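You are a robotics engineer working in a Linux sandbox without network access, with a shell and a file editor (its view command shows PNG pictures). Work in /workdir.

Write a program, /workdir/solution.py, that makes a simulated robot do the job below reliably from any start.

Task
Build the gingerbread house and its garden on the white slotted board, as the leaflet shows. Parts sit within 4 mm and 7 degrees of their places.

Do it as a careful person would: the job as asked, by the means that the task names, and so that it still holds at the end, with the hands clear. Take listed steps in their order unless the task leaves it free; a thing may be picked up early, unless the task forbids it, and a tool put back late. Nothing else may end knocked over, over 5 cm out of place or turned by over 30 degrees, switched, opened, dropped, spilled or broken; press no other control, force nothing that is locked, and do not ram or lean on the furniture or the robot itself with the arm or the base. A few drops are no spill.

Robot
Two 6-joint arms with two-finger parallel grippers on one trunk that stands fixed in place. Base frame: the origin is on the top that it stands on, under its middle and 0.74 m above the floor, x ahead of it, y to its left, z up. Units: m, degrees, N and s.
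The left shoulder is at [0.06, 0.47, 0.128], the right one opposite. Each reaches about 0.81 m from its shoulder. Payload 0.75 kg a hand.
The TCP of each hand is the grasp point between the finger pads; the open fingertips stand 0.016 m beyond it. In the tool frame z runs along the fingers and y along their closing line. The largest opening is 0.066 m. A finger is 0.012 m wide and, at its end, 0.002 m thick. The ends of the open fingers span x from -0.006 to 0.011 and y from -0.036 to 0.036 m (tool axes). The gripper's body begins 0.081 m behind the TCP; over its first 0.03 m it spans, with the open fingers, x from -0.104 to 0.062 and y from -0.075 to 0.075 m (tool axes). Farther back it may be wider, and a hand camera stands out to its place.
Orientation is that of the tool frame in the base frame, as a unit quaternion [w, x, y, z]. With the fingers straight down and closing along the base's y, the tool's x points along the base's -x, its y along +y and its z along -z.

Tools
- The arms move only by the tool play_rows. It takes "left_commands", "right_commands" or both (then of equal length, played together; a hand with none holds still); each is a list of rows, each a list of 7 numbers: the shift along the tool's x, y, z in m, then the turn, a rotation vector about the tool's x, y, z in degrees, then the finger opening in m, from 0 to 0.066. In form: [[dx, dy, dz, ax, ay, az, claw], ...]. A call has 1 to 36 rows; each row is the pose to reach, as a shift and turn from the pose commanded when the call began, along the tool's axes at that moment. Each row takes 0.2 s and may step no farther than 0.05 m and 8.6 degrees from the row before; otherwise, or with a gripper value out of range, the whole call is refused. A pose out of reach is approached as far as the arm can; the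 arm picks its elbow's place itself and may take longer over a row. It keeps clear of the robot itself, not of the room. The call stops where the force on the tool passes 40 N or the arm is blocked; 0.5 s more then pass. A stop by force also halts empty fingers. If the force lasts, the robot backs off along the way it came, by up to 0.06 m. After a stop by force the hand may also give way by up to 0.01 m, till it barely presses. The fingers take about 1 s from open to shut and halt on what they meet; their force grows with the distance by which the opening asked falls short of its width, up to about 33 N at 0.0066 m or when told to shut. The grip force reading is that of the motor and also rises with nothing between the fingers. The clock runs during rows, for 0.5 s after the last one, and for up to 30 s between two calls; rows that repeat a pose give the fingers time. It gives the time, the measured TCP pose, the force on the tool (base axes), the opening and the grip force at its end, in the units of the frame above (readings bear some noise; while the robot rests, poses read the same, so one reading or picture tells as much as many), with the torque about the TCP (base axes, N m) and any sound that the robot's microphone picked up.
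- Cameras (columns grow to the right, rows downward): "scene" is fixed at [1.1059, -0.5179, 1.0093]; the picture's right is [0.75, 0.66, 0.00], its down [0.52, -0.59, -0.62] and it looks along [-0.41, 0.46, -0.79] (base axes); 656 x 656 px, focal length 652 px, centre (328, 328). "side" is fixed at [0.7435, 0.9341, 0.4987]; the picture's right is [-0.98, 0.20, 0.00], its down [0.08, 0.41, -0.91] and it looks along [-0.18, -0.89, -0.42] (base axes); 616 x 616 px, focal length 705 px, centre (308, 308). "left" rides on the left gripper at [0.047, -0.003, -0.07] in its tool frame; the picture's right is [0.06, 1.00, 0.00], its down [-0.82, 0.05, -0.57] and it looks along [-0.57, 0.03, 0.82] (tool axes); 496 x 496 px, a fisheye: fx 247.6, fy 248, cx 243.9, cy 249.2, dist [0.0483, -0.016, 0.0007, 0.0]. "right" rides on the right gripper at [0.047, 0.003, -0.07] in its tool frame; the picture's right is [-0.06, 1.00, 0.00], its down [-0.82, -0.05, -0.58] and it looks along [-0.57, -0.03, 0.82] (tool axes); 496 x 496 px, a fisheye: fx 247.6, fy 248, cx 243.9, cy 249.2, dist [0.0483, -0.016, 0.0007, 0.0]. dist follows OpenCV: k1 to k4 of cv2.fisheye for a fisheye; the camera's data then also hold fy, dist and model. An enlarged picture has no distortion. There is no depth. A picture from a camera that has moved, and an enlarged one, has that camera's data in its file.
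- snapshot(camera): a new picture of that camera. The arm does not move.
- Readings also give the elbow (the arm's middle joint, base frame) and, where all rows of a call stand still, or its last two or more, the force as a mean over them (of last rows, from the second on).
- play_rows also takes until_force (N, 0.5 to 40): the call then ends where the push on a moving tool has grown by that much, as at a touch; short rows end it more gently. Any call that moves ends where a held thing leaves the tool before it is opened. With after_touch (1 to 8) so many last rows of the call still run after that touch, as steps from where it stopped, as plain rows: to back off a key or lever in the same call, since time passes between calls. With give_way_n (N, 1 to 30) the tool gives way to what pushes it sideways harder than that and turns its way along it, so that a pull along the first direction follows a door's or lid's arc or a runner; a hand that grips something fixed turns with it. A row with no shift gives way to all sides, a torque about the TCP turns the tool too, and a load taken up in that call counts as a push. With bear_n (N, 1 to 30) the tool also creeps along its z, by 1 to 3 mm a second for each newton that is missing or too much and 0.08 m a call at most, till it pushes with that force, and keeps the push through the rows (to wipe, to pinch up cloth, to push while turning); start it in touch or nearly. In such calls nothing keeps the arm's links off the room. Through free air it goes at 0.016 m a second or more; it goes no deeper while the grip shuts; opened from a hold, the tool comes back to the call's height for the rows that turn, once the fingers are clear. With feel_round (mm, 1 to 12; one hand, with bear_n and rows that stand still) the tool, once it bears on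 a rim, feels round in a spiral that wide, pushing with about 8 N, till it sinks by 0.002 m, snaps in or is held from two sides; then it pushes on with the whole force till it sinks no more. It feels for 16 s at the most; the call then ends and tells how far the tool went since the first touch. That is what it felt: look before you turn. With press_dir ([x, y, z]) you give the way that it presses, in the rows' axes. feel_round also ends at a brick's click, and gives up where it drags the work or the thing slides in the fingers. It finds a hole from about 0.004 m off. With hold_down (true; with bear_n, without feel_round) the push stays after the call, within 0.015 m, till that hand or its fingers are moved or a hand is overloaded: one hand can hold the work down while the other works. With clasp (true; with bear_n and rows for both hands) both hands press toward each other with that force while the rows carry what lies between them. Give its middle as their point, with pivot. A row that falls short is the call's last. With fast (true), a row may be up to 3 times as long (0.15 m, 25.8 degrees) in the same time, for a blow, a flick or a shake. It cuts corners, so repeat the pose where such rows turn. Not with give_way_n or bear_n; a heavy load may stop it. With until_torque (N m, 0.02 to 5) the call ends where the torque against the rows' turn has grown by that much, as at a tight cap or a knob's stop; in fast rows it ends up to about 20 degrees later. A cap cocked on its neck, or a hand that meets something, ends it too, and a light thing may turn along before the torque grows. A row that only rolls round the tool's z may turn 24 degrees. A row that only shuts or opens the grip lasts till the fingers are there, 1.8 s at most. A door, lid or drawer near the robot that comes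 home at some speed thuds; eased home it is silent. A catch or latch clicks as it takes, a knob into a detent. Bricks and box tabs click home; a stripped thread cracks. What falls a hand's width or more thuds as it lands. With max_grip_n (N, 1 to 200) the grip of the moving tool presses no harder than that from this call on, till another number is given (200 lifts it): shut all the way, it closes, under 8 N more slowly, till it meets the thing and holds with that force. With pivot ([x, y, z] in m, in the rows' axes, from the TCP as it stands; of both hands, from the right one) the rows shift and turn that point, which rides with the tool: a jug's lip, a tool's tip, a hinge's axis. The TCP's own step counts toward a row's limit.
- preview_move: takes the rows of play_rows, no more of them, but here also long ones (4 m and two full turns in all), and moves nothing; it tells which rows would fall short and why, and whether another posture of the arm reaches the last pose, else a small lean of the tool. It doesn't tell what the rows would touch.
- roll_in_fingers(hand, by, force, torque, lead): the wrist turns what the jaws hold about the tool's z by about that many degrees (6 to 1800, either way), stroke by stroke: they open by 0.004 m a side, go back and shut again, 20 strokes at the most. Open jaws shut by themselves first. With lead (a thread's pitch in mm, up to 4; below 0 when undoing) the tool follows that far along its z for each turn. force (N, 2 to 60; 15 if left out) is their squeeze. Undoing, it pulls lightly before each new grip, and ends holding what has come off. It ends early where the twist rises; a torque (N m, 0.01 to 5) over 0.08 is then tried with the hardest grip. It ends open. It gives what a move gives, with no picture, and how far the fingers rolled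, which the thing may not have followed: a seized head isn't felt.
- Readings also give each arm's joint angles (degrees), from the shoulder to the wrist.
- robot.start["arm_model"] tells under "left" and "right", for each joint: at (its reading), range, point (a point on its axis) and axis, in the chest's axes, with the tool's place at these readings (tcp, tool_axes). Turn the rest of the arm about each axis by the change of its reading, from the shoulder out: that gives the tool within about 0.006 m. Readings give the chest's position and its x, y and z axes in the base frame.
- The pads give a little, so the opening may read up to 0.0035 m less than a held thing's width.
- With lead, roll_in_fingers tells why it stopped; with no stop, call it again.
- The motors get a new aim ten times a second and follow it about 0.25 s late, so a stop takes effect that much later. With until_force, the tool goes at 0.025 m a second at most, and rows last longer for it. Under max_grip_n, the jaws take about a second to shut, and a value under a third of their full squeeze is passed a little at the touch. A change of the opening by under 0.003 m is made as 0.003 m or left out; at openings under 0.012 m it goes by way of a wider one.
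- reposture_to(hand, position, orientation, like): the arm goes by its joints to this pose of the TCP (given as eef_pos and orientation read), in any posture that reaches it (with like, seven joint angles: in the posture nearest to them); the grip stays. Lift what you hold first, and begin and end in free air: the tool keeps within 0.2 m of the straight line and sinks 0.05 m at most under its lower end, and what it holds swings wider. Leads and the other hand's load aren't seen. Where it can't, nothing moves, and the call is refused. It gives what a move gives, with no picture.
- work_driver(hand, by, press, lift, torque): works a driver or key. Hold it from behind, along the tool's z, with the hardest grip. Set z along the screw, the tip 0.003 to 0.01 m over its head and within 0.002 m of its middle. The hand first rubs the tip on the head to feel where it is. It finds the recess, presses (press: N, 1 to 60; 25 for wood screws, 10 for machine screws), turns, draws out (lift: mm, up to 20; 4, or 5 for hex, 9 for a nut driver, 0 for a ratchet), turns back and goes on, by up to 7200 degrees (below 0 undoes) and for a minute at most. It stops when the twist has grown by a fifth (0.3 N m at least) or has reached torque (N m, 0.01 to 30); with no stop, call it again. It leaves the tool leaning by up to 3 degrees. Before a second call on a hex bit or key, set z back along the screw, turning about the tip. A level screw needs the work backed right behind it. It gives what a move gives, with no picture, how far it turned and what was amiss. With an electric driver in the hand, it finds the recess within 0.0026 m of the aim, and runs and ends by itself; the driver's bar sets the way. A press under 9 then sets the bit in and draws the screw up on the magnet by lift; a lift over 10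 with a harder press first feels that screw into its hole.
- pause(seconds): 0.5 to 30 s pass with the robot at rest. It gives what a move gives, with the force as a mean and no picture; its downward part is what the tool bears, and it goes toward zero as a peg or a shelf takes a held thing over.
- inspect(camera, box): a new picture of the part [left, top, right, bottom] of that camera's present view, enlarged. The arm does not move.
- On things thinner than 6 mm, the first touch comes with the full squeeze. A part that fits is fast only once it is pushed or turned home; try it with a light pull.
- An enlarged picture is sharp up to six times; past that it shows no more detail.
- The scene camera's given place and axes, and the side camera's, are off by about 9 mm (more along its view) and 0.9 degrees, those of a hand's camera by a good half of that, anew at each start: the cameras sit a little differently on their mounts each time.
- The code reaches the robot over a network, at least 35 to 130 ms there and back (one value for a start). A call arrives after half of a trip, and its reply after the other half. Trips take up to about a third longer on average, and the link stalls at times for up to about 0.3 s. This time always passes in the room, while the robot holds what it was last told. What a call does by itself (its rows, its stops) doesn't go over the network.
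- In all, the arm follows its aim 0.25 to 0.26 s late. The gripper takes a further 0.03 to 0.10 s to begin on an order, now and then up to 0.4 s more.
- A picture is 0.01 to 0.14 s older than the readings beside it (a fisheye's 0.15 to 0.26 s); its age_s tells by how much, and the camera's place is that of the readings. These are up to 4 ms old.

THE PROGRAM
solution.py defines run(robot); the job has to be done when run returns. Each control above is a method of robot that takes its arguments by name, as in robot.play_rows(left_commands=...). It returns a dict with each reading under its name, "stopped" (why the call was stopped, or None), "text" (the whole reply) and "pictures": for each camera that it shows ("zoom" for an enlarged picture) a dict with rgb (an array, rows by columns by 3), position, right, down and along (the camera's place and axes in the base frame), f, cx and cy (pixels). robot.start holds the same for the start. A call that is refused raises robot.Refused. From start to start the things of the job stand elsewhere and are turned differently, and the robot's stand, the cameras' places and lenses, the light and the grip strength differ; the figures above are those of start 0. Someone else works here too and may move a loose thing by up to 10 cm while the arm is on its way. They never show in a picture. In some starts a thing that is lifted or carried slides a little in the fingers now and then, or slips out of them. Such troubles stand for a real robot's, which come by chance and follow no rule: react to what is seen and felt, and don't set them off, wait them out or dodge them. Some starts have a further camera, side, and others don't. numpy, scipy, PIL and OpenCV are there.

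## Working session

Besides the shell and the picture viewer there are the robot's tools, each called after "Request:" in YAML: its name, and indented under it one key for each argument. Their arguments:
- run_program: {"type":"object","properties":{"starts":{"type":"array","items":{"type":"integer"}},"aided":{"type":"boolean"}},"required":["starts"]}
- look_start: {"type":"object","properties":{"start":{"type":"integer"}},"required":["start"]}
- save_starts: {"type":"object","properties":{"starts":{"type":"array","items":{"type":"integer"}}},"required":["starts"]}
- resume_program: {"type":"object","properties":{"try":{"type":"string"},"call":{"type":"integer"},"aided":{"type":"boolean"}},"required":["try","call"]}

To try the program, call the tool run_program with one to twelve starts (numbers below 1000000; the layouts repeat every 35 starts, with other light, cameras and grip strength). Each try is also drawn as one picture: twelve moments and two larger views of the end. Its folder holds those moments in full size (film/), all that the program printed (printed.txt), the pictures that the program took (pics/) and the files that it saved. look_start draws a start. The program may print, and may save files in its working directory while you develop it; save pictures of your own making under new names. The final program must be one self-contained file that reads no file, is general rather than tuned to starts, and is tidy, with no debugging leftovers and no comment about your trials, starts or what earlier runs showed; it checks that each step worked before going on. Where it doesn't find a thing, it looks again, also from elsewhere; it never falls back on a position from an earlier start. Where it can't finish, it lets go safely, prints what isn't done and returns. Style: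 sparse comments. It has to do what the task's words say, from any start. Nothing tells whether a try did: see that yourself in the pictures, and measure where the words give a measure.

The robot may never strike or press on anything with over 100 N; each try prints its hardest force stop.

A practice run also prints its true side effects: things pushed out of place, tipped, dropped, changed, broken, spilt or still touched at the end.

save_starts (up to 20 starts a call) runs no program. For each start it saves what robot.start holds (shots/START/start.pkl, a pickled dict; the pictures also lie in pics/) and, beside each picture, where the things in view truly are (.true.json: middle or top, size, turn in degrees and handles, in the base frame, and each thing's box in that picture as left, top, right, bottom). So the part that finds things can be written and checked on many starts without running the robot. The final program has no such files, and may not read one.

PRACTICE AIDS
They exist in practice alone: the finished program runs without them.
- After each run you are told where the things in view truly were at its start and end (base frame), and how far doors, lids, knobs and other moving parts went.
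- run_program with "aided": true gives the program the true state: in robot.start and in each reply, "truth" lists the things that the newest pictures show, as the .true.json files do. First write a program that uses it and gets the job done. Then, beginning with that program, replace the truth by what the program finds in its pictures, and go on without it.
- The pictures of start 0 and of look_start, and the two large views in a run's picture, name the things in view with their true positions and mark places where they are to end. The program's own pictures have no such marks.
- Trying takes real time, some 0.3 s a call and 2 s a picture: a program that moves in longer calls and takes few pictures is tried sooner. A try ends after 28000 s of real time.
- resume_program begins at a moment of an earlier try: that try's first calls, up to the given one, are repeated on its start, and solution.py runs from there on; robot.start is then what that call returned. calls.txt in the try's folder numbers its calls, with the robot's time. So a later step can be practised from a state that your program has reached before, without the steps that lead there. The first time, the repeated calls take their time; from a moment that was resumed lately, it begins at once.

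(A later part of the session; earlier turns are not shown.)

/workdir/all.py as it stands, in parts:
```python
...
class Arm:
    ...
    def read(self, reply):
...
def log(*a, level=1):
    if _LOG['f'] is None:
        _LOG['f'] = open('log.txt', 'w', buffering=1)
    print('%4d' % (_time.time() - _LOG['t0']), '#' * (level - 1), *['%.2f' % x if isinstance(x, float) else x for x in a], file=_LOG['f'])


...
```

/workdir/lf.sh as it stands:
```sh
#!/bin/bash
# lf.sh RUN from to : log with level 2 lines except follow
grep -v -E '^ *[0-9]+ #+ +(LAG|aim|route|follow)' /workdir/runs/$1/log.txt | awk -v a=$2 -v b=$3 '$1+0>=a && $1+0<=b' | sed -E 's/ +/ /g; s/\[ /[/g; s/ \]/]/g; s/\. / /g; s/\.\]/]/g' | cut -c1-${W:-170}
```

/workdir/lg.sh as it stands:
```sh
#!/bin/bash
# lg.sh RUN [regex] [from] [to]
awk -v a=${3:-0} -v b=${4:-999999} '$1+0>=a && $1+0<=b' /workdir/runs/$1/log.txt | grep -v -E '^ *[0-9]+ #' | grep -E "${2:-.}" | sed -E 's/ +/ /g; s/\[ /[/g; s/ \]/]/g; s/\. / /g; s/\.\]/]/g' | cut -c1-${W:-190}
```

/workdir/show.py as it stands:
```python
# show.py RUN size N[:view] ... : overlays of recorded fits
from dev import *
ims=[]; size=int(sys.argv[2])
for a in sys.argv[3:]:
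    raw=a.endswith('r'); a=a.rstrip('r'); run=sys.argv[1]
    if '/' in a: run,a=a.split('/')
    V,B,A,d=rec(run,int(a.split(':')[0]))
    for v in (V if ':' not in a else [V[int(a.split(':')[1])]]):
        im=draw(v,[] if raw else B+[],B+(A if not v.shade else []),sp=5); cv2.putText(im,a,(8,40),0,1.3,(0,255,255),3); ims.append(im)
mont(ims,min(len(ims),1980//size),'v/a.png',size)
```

View /workdir/v/a.png

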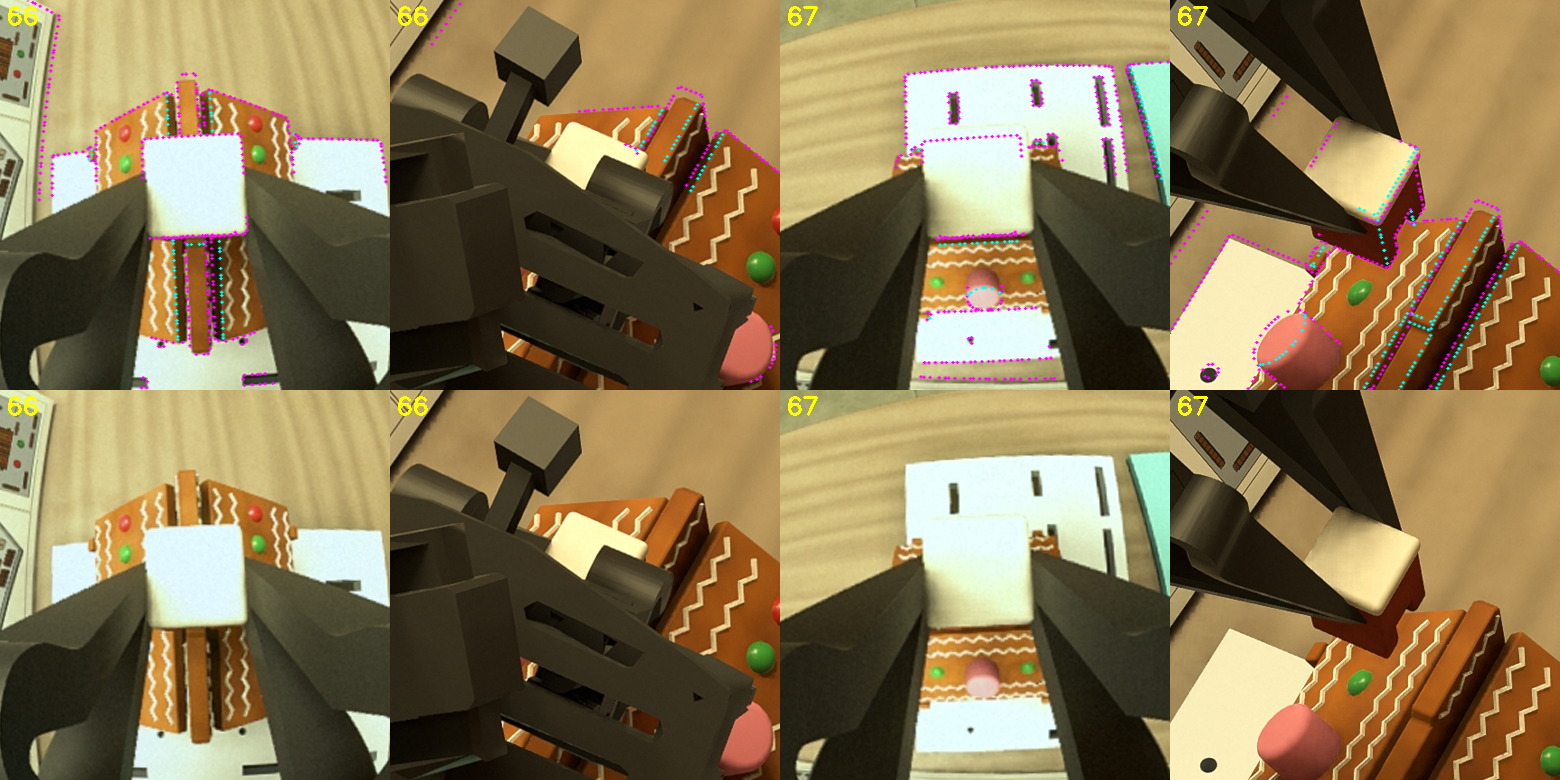

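```bash
cd /workdir && python3 - <<'E'
import glob,re
for f in sorted(glob.glob('runs/020_*/log.txt')):
    L=[l for l in open(f).read().split('\n') if not re.match(r' *\d+ #',l)]
    for i,l in enumerate(L):
        m=re.match(r' *\d+ +RESULT (snowman|man|gable|fence|door) .* ([2-5])$',l)
        if m:
            j=max(k for k in range(i) if 'gripped' in L[k]); print('==',f[14:17],re.sub(' +',' ',[x for x in L[:j] if 'FETCH' in x][-1]))
            for x in L[j-1:i+1]:
                x=re.sub(r' +',' ',x).replace('[ ','[').replace('observe ','').replace('share ','')
                print(re.sub(r' \[-?\d+\.\d, .*','',x)[:125])
E
```

```text
== 176  958 FETCH snowman 0.04 inf [ 0. 0. 48.] tilt 0.00
 964 h 0.85 427 | snowman 0.80/53 [0.4 0. -0. -0. 0.2 -0.1] rec 69
 966 gripped 7.40 20.40 [-0.4 0.1 1.1 -0.2 -0.3 0.1]
 979 hs 0.75 1849 | snowman 0.78/132 [-0.3 -0.2 1.1 -0.5 -0.8 0.5] rec 70
 983 above [2.54 2.21 2.57] -1 1
 989 swept [-1.59 -2.24 -5.42]
 996 pressed [-9.23 -2.31 -8.9 ]
1009 hs 0.81 1750 | snowman 0.73/122 [8.1 0.6 1.5 0.8 -9.9 0.1] rec 71
1023 hs 0.78 1843 | snowman 0.86/127 [-0.2 0.1 -0.4 0. 0.3 -0.4] rec 72
1027 above [-4.48 3.54 1.93] 1 1
1043 swept [-4.18 0.01 -3.77]
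1054 hs 0.77 1832 | snowman 0.73/133 [0. -0.5 0.1 -0.5 0.7 -0.5] rec 73
1059 above [-5.67 -4.2 1.57] 1 -1
1077 swept [-2.45 -0.56 -4.02]
1090 hs 0.75 1849 | snowman 0.82/132 [0.3 0.6 0.6 0.7 -1.5 0.1] rec 74
1096 above [5.07 4.8 3.07] -1 1
1113 swept [-3.27 -1.27 -6.4 ]
1123 pressed [-5.39 -1.36 -12.66]
1133 hs 0.77 1898 | snowman 0.80/112 [0.7 -0.5 -0. -0.3 0.3 -0.1] rec 75
1133 RESULT snowman [0.7 -0.5 -0. -0.3 0.3 -0.1] 4
== 176 1541 FETCH fence 3.09 inf [-12. 0. 32.] tilt 20.00
1560 h 0.93 454 | fence 0.91/55 [-0.4 0.1 -0.1 0.1 0.1 -0.2] rec 92
1563 gripped 6.80 19.70 [0.3 0.3 0.1 0.2 0.1 0.3]
1580 hs 0.78 924 | fence 0.74/125 [-0.3 0. -0. 0.4 -0.2 0.3] rec 93
1584 above [-2.33 -2.74 0.55] 1 -1
1595 swept [-0.52 0.53 -2.29]
1606 hs 0.78 929 | fence 0.84/121 [0.9 -0.2 0.8 -0.2 -2.1 0.1] rec 94
1611 above [-3.12 -2.65 1.24] 1 -1
1628 swept [-2.21 0.52 -0.09]
1639 hs 0.75 907 | fence 0.77/116 [-0.1 0.2 0.3 0.6 -0. 0.1] rec 95
1642 above [-5.94 -2.99 0.41] 1 -1
1658 swept [-1.87 0.84 -6.03]
1667 pressed [-1.35 0.05 -13.81]
1678 hs 0.79 1051 | fence 0.92/110 [0.1 -0.3 -0.2 -0.3 0.2 -0.1] rec 96
1678 RESULT fence [0.1 -0.3 -0.2 -0.3 0.2 -0.1] 2
== 177 1179 FETCH man 1.01 inf [ 6. 0. 45.2] tilt 20.00
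1186 h 0.89 508 | man 0.91/63 [0.2 0.2 -0.1 0.3 0.1 -0. ] rec 79
1191 gripped 7.20 24.80 [0.5 0.1 0.9 -0.1 0.3 0. ]
1215 hs 0.79 1659 | man 0.60/155 [0.2 0.6 0.8 0.4 -0. 0.2] rec 80
1220 above [3.95 -2.48 1.92] -1 -1
1231 swept [-1.42 -5.24 -0.19]
1248 hs 0.82 1743 | man 0.70/152 [2.7 0.4 0.7 0.7 -3.8 1.4] rec 81
1255 above [-3.24 -2.93 2.46] 1 -1
1272 swept [-5.29 -2.37 0.03]
1288 hs 0.81 1687 | man 0.62/151 [1.2 -0.4 0.1 -0.6 -1.6 0.5] rec 82
1293 above [4.92 -4.37 1.64] -1 -1
1310 swept [-3.16 -0.36 -5.97]
1320 pressed [-5.87 -0.27 -11.07]
1329 hs 0.80 1866 | man 0.82/149 [-0.4 -0.4 0. -0.2 0.2 0.6] rec 83
1329 RESULT man [-0.4 -0.4 0. -0.2 0.2 0.6] 2
== 180  602 FETCH door 4.53 inf [ 0. 1.5 38. ] tilt 18.00
 609 h 0.74 498 | door 0.79/25 [-0.1 0.2 -0.1 0.6 -0.1 -0. ] rec 44
 613 gripped 26.80 25.20 [-0.5 -0.8 1. 0.1 -0.2 -0.3]
 635 hs 0.92 826 | door 0.80/48 [-0.1 -0.4 0.3 0.1 0.2 -0. ] rec 45
 638 above [-2.92 3.06 1.67] 1 1
 644 swept [-2.69 -0.41 -4.18]
 654 hs 0.93 1137 | door 0.90/97 [-0.3 0. 0.7 0.1 -0.1 0.8] rec 46
 658 above [3.62 3.36 1.77] -1 1
 666 swept [1.94 1.92 -3.96]
 675 hs 0.92 815 | door 0.78/46 [-0. -2.3 0.9 -2.9 0.1 -0.1] rec 47
 678 above [-4.46 4.96 1.32] 1 1
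 687 swept [-1.03 3.39 -4.69]
 692 pressed [-1.35 2.41 -12.07]
 701 hs 0.93 1131 ground 0.93 wider 1 1 3 | door 0.41/29 [0.2 -0.3 0.1 6.1 -0.1 0. ] rec 48
 701 RESULT door [0.2 -0.3 0.1 6.1 -0.1 0. ] 2
== 181 1242 FETCH snowman 0.04 inf [ 0. 0. 48.] tilt 0.00
1251 h 0.87 295 | snowman 0.80/37 [0.2 0.4 -0. 0.5 0.1 0.1] rec 92
1256 gripped 7.10 33.20 [-0.2 0.1 0.1 0.1 0.1 0.2]
1274 hs 0.81 1600 | snowman 0.83/125 [-0.4 -0.3 0.8 -0.3 -0.9 0.8] rec 93
1280 above [3.22 1.96 2.17] -1 1
1292 swept [1.39 -2.79 -3.95]
1302 hs 0.85 1494 | snowman 0.83/135 [1.5 1.5 0.1 1.7 -1.4 -0.1] rec 94
1307 above [5.11 -3.41 0.29] -1 -1
1323 swept [1.97 -1.33 -4.53]
1331 pressed [-14.6 -1.21 -8.63]
1345 hs 0.83 1614 ground 0.83 wider 1 20 3 | snowman 0.72/130 [18.8 0.2 5.9 -0. -24.4 0.6] rec 95
1358 hs 0.85 1560 | snowman 0.68/131 [-0.1 -0.6 -0.2 -0.4 -0.3 -0.2] rec 96
1362 above [-4.58 -4.45 1.91] 1 -1
1379 swept [-4.31 -0.67 -3.97]
1393 hs 0.84 1576 | snowman 0.72/132 [0.2 0.3 0.1 0.1 -0. 0.2] rec 97
1398 above [4.95 5.33 2.62] -1 1
1417 swept [-0.82 -0.57 -7.7 ]
1426 pressed [-1.58 -0.62 -13.84]
1435 hs 0.81 1779 | snowman 0.61/130 [0.3 -0.5 0.4 -0.2 0.1 0.2] rec 98
1435 RESULT snowman [0.3 -0.5 0.4 -0.2 0.1 0.2] 4
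== 182 1475 FETCH man 7.89 inf [-6. 0. 60.2] tilt 10.00
1486 h 0.93 489 | man 0.81/50 [-0.2 0.1 -0.1 0.1 -0.1 0.2] rec 90
1491 gripped 7.00 23.40 [0.8 -0.7 1.5 0.1 0. 0.2]
1529 hs 0.85 1373 | man 0.77/129 [0.7 -1. -1.2 -0.9 -0.3 0.2] rec 91
1534 above [-1.83 3.67 1.36] 1 1
1542 swept [-0.98 0.85 -1.88]
1553 hs 0.84 1395 | man 0.63/134 [0.9 -0.4 -0.2 -0.3 -0.9 0.4] rec 92
1559 above [-4.06 4.21 1.35] 1 1
1575 swept [-1.13 0.55 -3.14]
1587 hs 0.84 1404 | man 0.56/133 [2.3 -0.5 0.6 -0.7 -2.4 -0.1] rec 93
1593 above [-4.22 4.66 1.78] 1 1
1608 swept [-1.67 -0.05 -2.71]
1619 hs 0.85 1349 | man 0.62/133 [2.5 -0.1 0.3 -0.1 -2.5 -0.2] rec 94
1623 above [-3.79 4.77 0.14] 1 1
1641 swept [-0.87 -1.08 -6.97]
1651 pressed [-1.5 -0.02 -16.08]
1662 hs 0.83 1570 | man 0.82/157 [-0.1 0.6 -0.8 0.4 0. -0.1] rec 95
1662 RESULT man [-0.1 0.6 -0.8 0.4 0. -0.1] 3
== 195  567 FETCH gable 0.02 inf [ 0. 0. 52.] tilt 0.00
 575 h 0.88 464 | gable 0.96/122 [0.4 -0.1 -0.4 0. 0.1 -0.1] rec 41
 578 gripped 6.40 33.20 [0.5 0.9 1.3 -0. -0. -0. ]
 593 hs 0.87 1001 | gable 0.69/359 [-0.2 0.6 -1.4 0.2 0.3 0.2] rec 42
 596 above [-2.91 -4.57 1.71] 1 -1
 601 swept [6.34 -0.72 -1.46]
 609 hs 0.86 960 | gable 0.61/332 [-0.2 -0. 0.3 0. -0.3 -0.3] rec 43
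 613 above [3.89 -3.78 1.95] -1 -1
 620 swept [2.22 -0.54 -2.04]
 628 hs 0.90 1013 | gable 0.75/357 [-0.7 0.3 -0.4 0.2 1.3 0.4] rec 44
 630 above [-5.52 -4.93 0.72] 1 -1
 639 swept [-0.79 0.93 -11.46]
 642 pressed [0.46 1.34 -14.44]
 649 hs 0.92 1157 | gable 0.82/229 [-0.1 0.6 -1.3 -0.1 0.1 -0.2] rec 45
 649 RESULT gable [-0.1 0.6 -1.3 -0.1 0.1 -0.2] 2
```

```bash
cd /workdir && ./lf.sh 020_start195 1060 1172 | grep -v '# ' | cut -c1-170; grep -h -o 'ground 0\.[0-9]*' runs/020_*/log.txt | sort | uniq -c | head -14 | tr -s ' \n' ' '; echo; ./lg.sh 020_start181 'red lolli|ASIDE' 0 1720 | cut -c1-150;  python3 show.py 020_start181 490 121 126:0r 126:2
```

```text
1061 observe hs share 0.77 1124 | board 0.73/321 [-5.7 3.7 0 0 0 -5] | tool 0.00/0 [-0.7 -1.7 -2.5 -0.2 0.2 0] rec 76
1062 PUSH board [493.9 -33.6 0 -0 -0 -174.1] to [474.2 150 0 -0 -0 -167.1] 4.92 ('right', array([0., 100]), array([-16.6, -29.8, 4.5]), array([-9.31, 184.39]))
1071 observe h share 0.82 90 rec 77
1076 at edge 7.00 [-0.09 -0.27 0.01] [-5.8, -3.4, 2.0]
1095 pushed [-9.31 184.39] [12.61 166 1.4] [-8.4, -18.5, 1.2]
1104 observe hs share 0.81 861 | board 0.78/203 [14.2 -15.6 0 0 0 -1.9] | tool 0.00/0 [-1.2 0.6 2 0.2 0 -0] rec 78
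1104 CHECKPOINT bench_left call 402 cpu 109 robot t 771.20
1113 FETCH notched tree 0.28 inf [0 0 42.5] tilt 0.00
1121 observe h share 0.86 488 | notched tree 0.78/71 [0 -0.1 0.1 -0.1 0.1 0] rec 79
1127 gripped 7.20 32.90 [0.4 0 1.5 -0.1 -0 -0.1]
1170 observe hs share 0.49 1076 ground 0.35 wider 1 1 3 | notched tree 0.70/225 [0.2 0.3 3.8 0.7 -0.2 0.2] rec 80
 1 ground 0.30 1 ground 0.35 1 ground 0.36 1 ground 0.37 1 ground 0.38 2 ground 0.39 1 ground 0.49 1 ground 0.51 1 ground 0.59 2 ground 0.65 2 ground 0.69 2 ground 0.72 3 ground 0.76 1 ground 0.77 
 95 seek [539.59 -325.44 11.7] ['blue lollipop', 'red lollipop', 'green lollipop'] rec 5
 135 find red lollipop 0.70 [518.8 344.2 4.4 -2.2 0.7 82.4] 2.09
 136 seek [534.22 267.15 30.85] ['red lollipop'] rec 8
 149 glimpse red lollipop 0.45 [519.42 387.62 17.43]
 165 find red lollipop 0.73 [518.6 344.7 4.3 -1.6 0.3 82.3] 1.50
 165 seek [519.42 387.62 17.43] ['red lollipop'] rec 11
 171 glimpse red lollipop 0.37 [483.26 381.22 27.49]
 171 glimpse red lollipop 0.57 [501.73 390.39 17.83]
 188 find red lollipop 0.71 [518.3 345.4 4.2 -0.8 0.1 82.3] 0.75
 188 seek [534.22 267.15 30.85] ['red lollipop'] rec 14
 207 find red lollipop 0.62 [518.7 344.8 4.3 -1.8 0.3 82.3] 1.66
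 207 seek [534.22 267.15 30.85] ['red lollipop'] rec 16
 229 find red lollipop 0.67 [518.5 345 4.6 -1.2 0.2 82.4] 1.10
 230 seek [534.22 267.15 30.85] ['red lollipop'] rec 18
 254 find red lollipop 0.66 [518.3 345.4 4.7 -0.5 0.1 82.3] 0.50
 254 seek [534.22 267.15 30.85] ['red lollipop'] rec 20
 283 find red lollipop 0.42 [602 -182.8 21.2 105.4 44.7 -112.4] 89.40
 283 seek [511.88 -27.96 12.75] ['red lollipop'] rec 23
 353 seek [493.01 152.27 17.1] ['red lollipop'] rec 28
 922 find red lollipop 0.96 [412.9 639 55.9 33.5 146.8 -11.2] 149.76
 927 ASIDE blue lollipop 31.55 table [280 190 7.33] tilt 80.00 [-1.9 -0.51 51.85]
1513 ASIDE blue lollipop 9.97 garden rack [455.33 488.61 35.85] tilt 70.00 [1.82 0.49 50.82]
1711 observe ssss share 0.85 4042 ground 0.81 wider 1 5 2 | red lollipop 0.54/76 [-22 17.9 9.2 23.2 23.7 7.3] rec 109
1711 audit red lollipop 0.27 72.00 0.58 0.24
```

View /workdir/v/a.png

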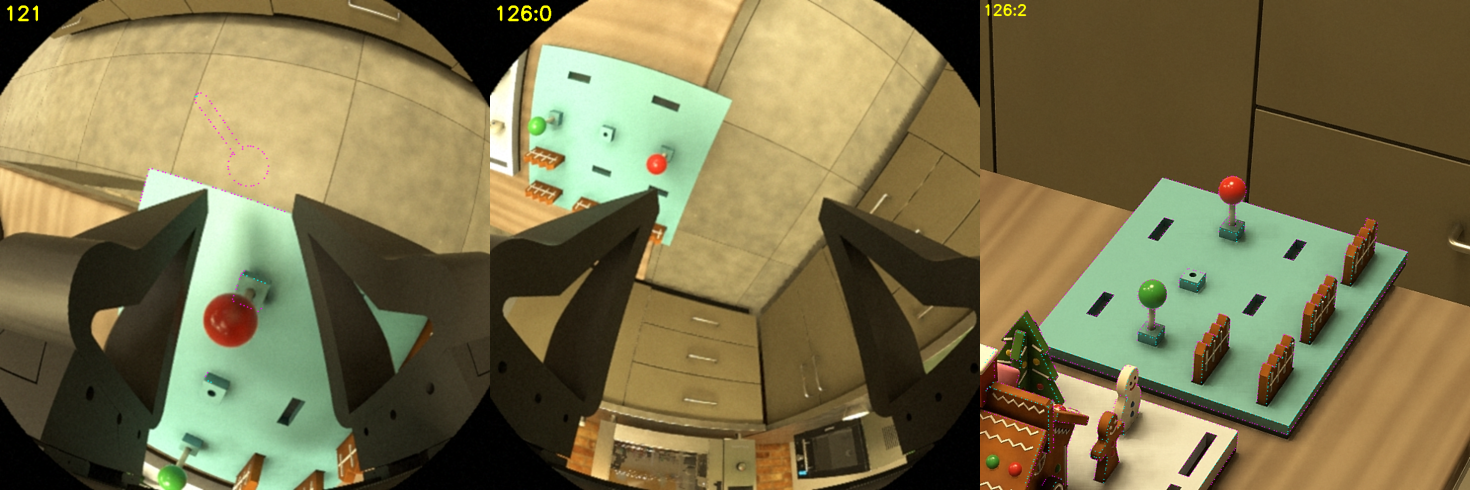

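```bash
cd /workdir && ls && wc -l src/* && cat build.py
```

```text
all.py
armdata.pkl
build.py
colours.npy
cpinfo.py
cps
crop.py
dev.py
e1.py
e2.py
e3.py
e4.py
ed.py
feas.py
fric.pkl
geo1
geo2
geo3
handeye.pkl
lagfit.py
lf.sh
lg.sh
lib0.py
log.txt
map.py
mock.py
mont.py
p.py
pics
rect.py
rect2.py
rect3.py
runs
shots
show.py
sim.py
simall.sh
solution.py
src
src_bak1
src_bak2
src_bak3
src_bak4
start0
t1.py
t10.py
t11.py
t12.py
t13.py
t14.py
t15.py
t16.py
t17.py
t18.py
t19.py
t2.py
t20.py
t21.py
t22.py
t23.py
t24.py
t25.py
t26.py
t27.py
t28.py
t29.py
t3.py
t30.py
t31.py
t32.py
t33.py
t34.py
t35.py
t4.py
t5.py
t6.py
t7.py
t8.py
t9.py
top.py
truth.py
v
world0.pkl
world10.pkl
world3.pkl
world7.pkl
x1.py
x2.py
x3.py
x4.py
   340 src/a_geom.py
   352 src/b_vision.py
   143 src/c_find.py
   268 src/d_arm.py
   184 src/e_plan.py
   332 src/f_world.py
   310 src/g_hands.py
   189 src/h_push.py
   194 src/i_job.py
    93 src/z_debug.txt
  2405 total
"""build.py [final | tail.py]: writes solution.py"""
import glob,sys,re
src=''.join(open(f).read() for f in sorted(glob.glob('/workdir/src/[a-y]_*.py')))
if sys.argv[1:]==['final']:
    src=''.join(l[4:-5]+'\n' if l.endswith('  #I\n') else l for l in src.splitlines(True) if not l.rstrip().endswith('#D'))
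else:
    src+=open('/workdir/src/z_debug.txt').read()
    for f in sys.argv[1:]: src+='\n\n'+open(f).read()
compile(src,'solution.py','exec')
open('/workdir/solution.py','w').write(src)
print(len(src.splitlines()),'lines')
```

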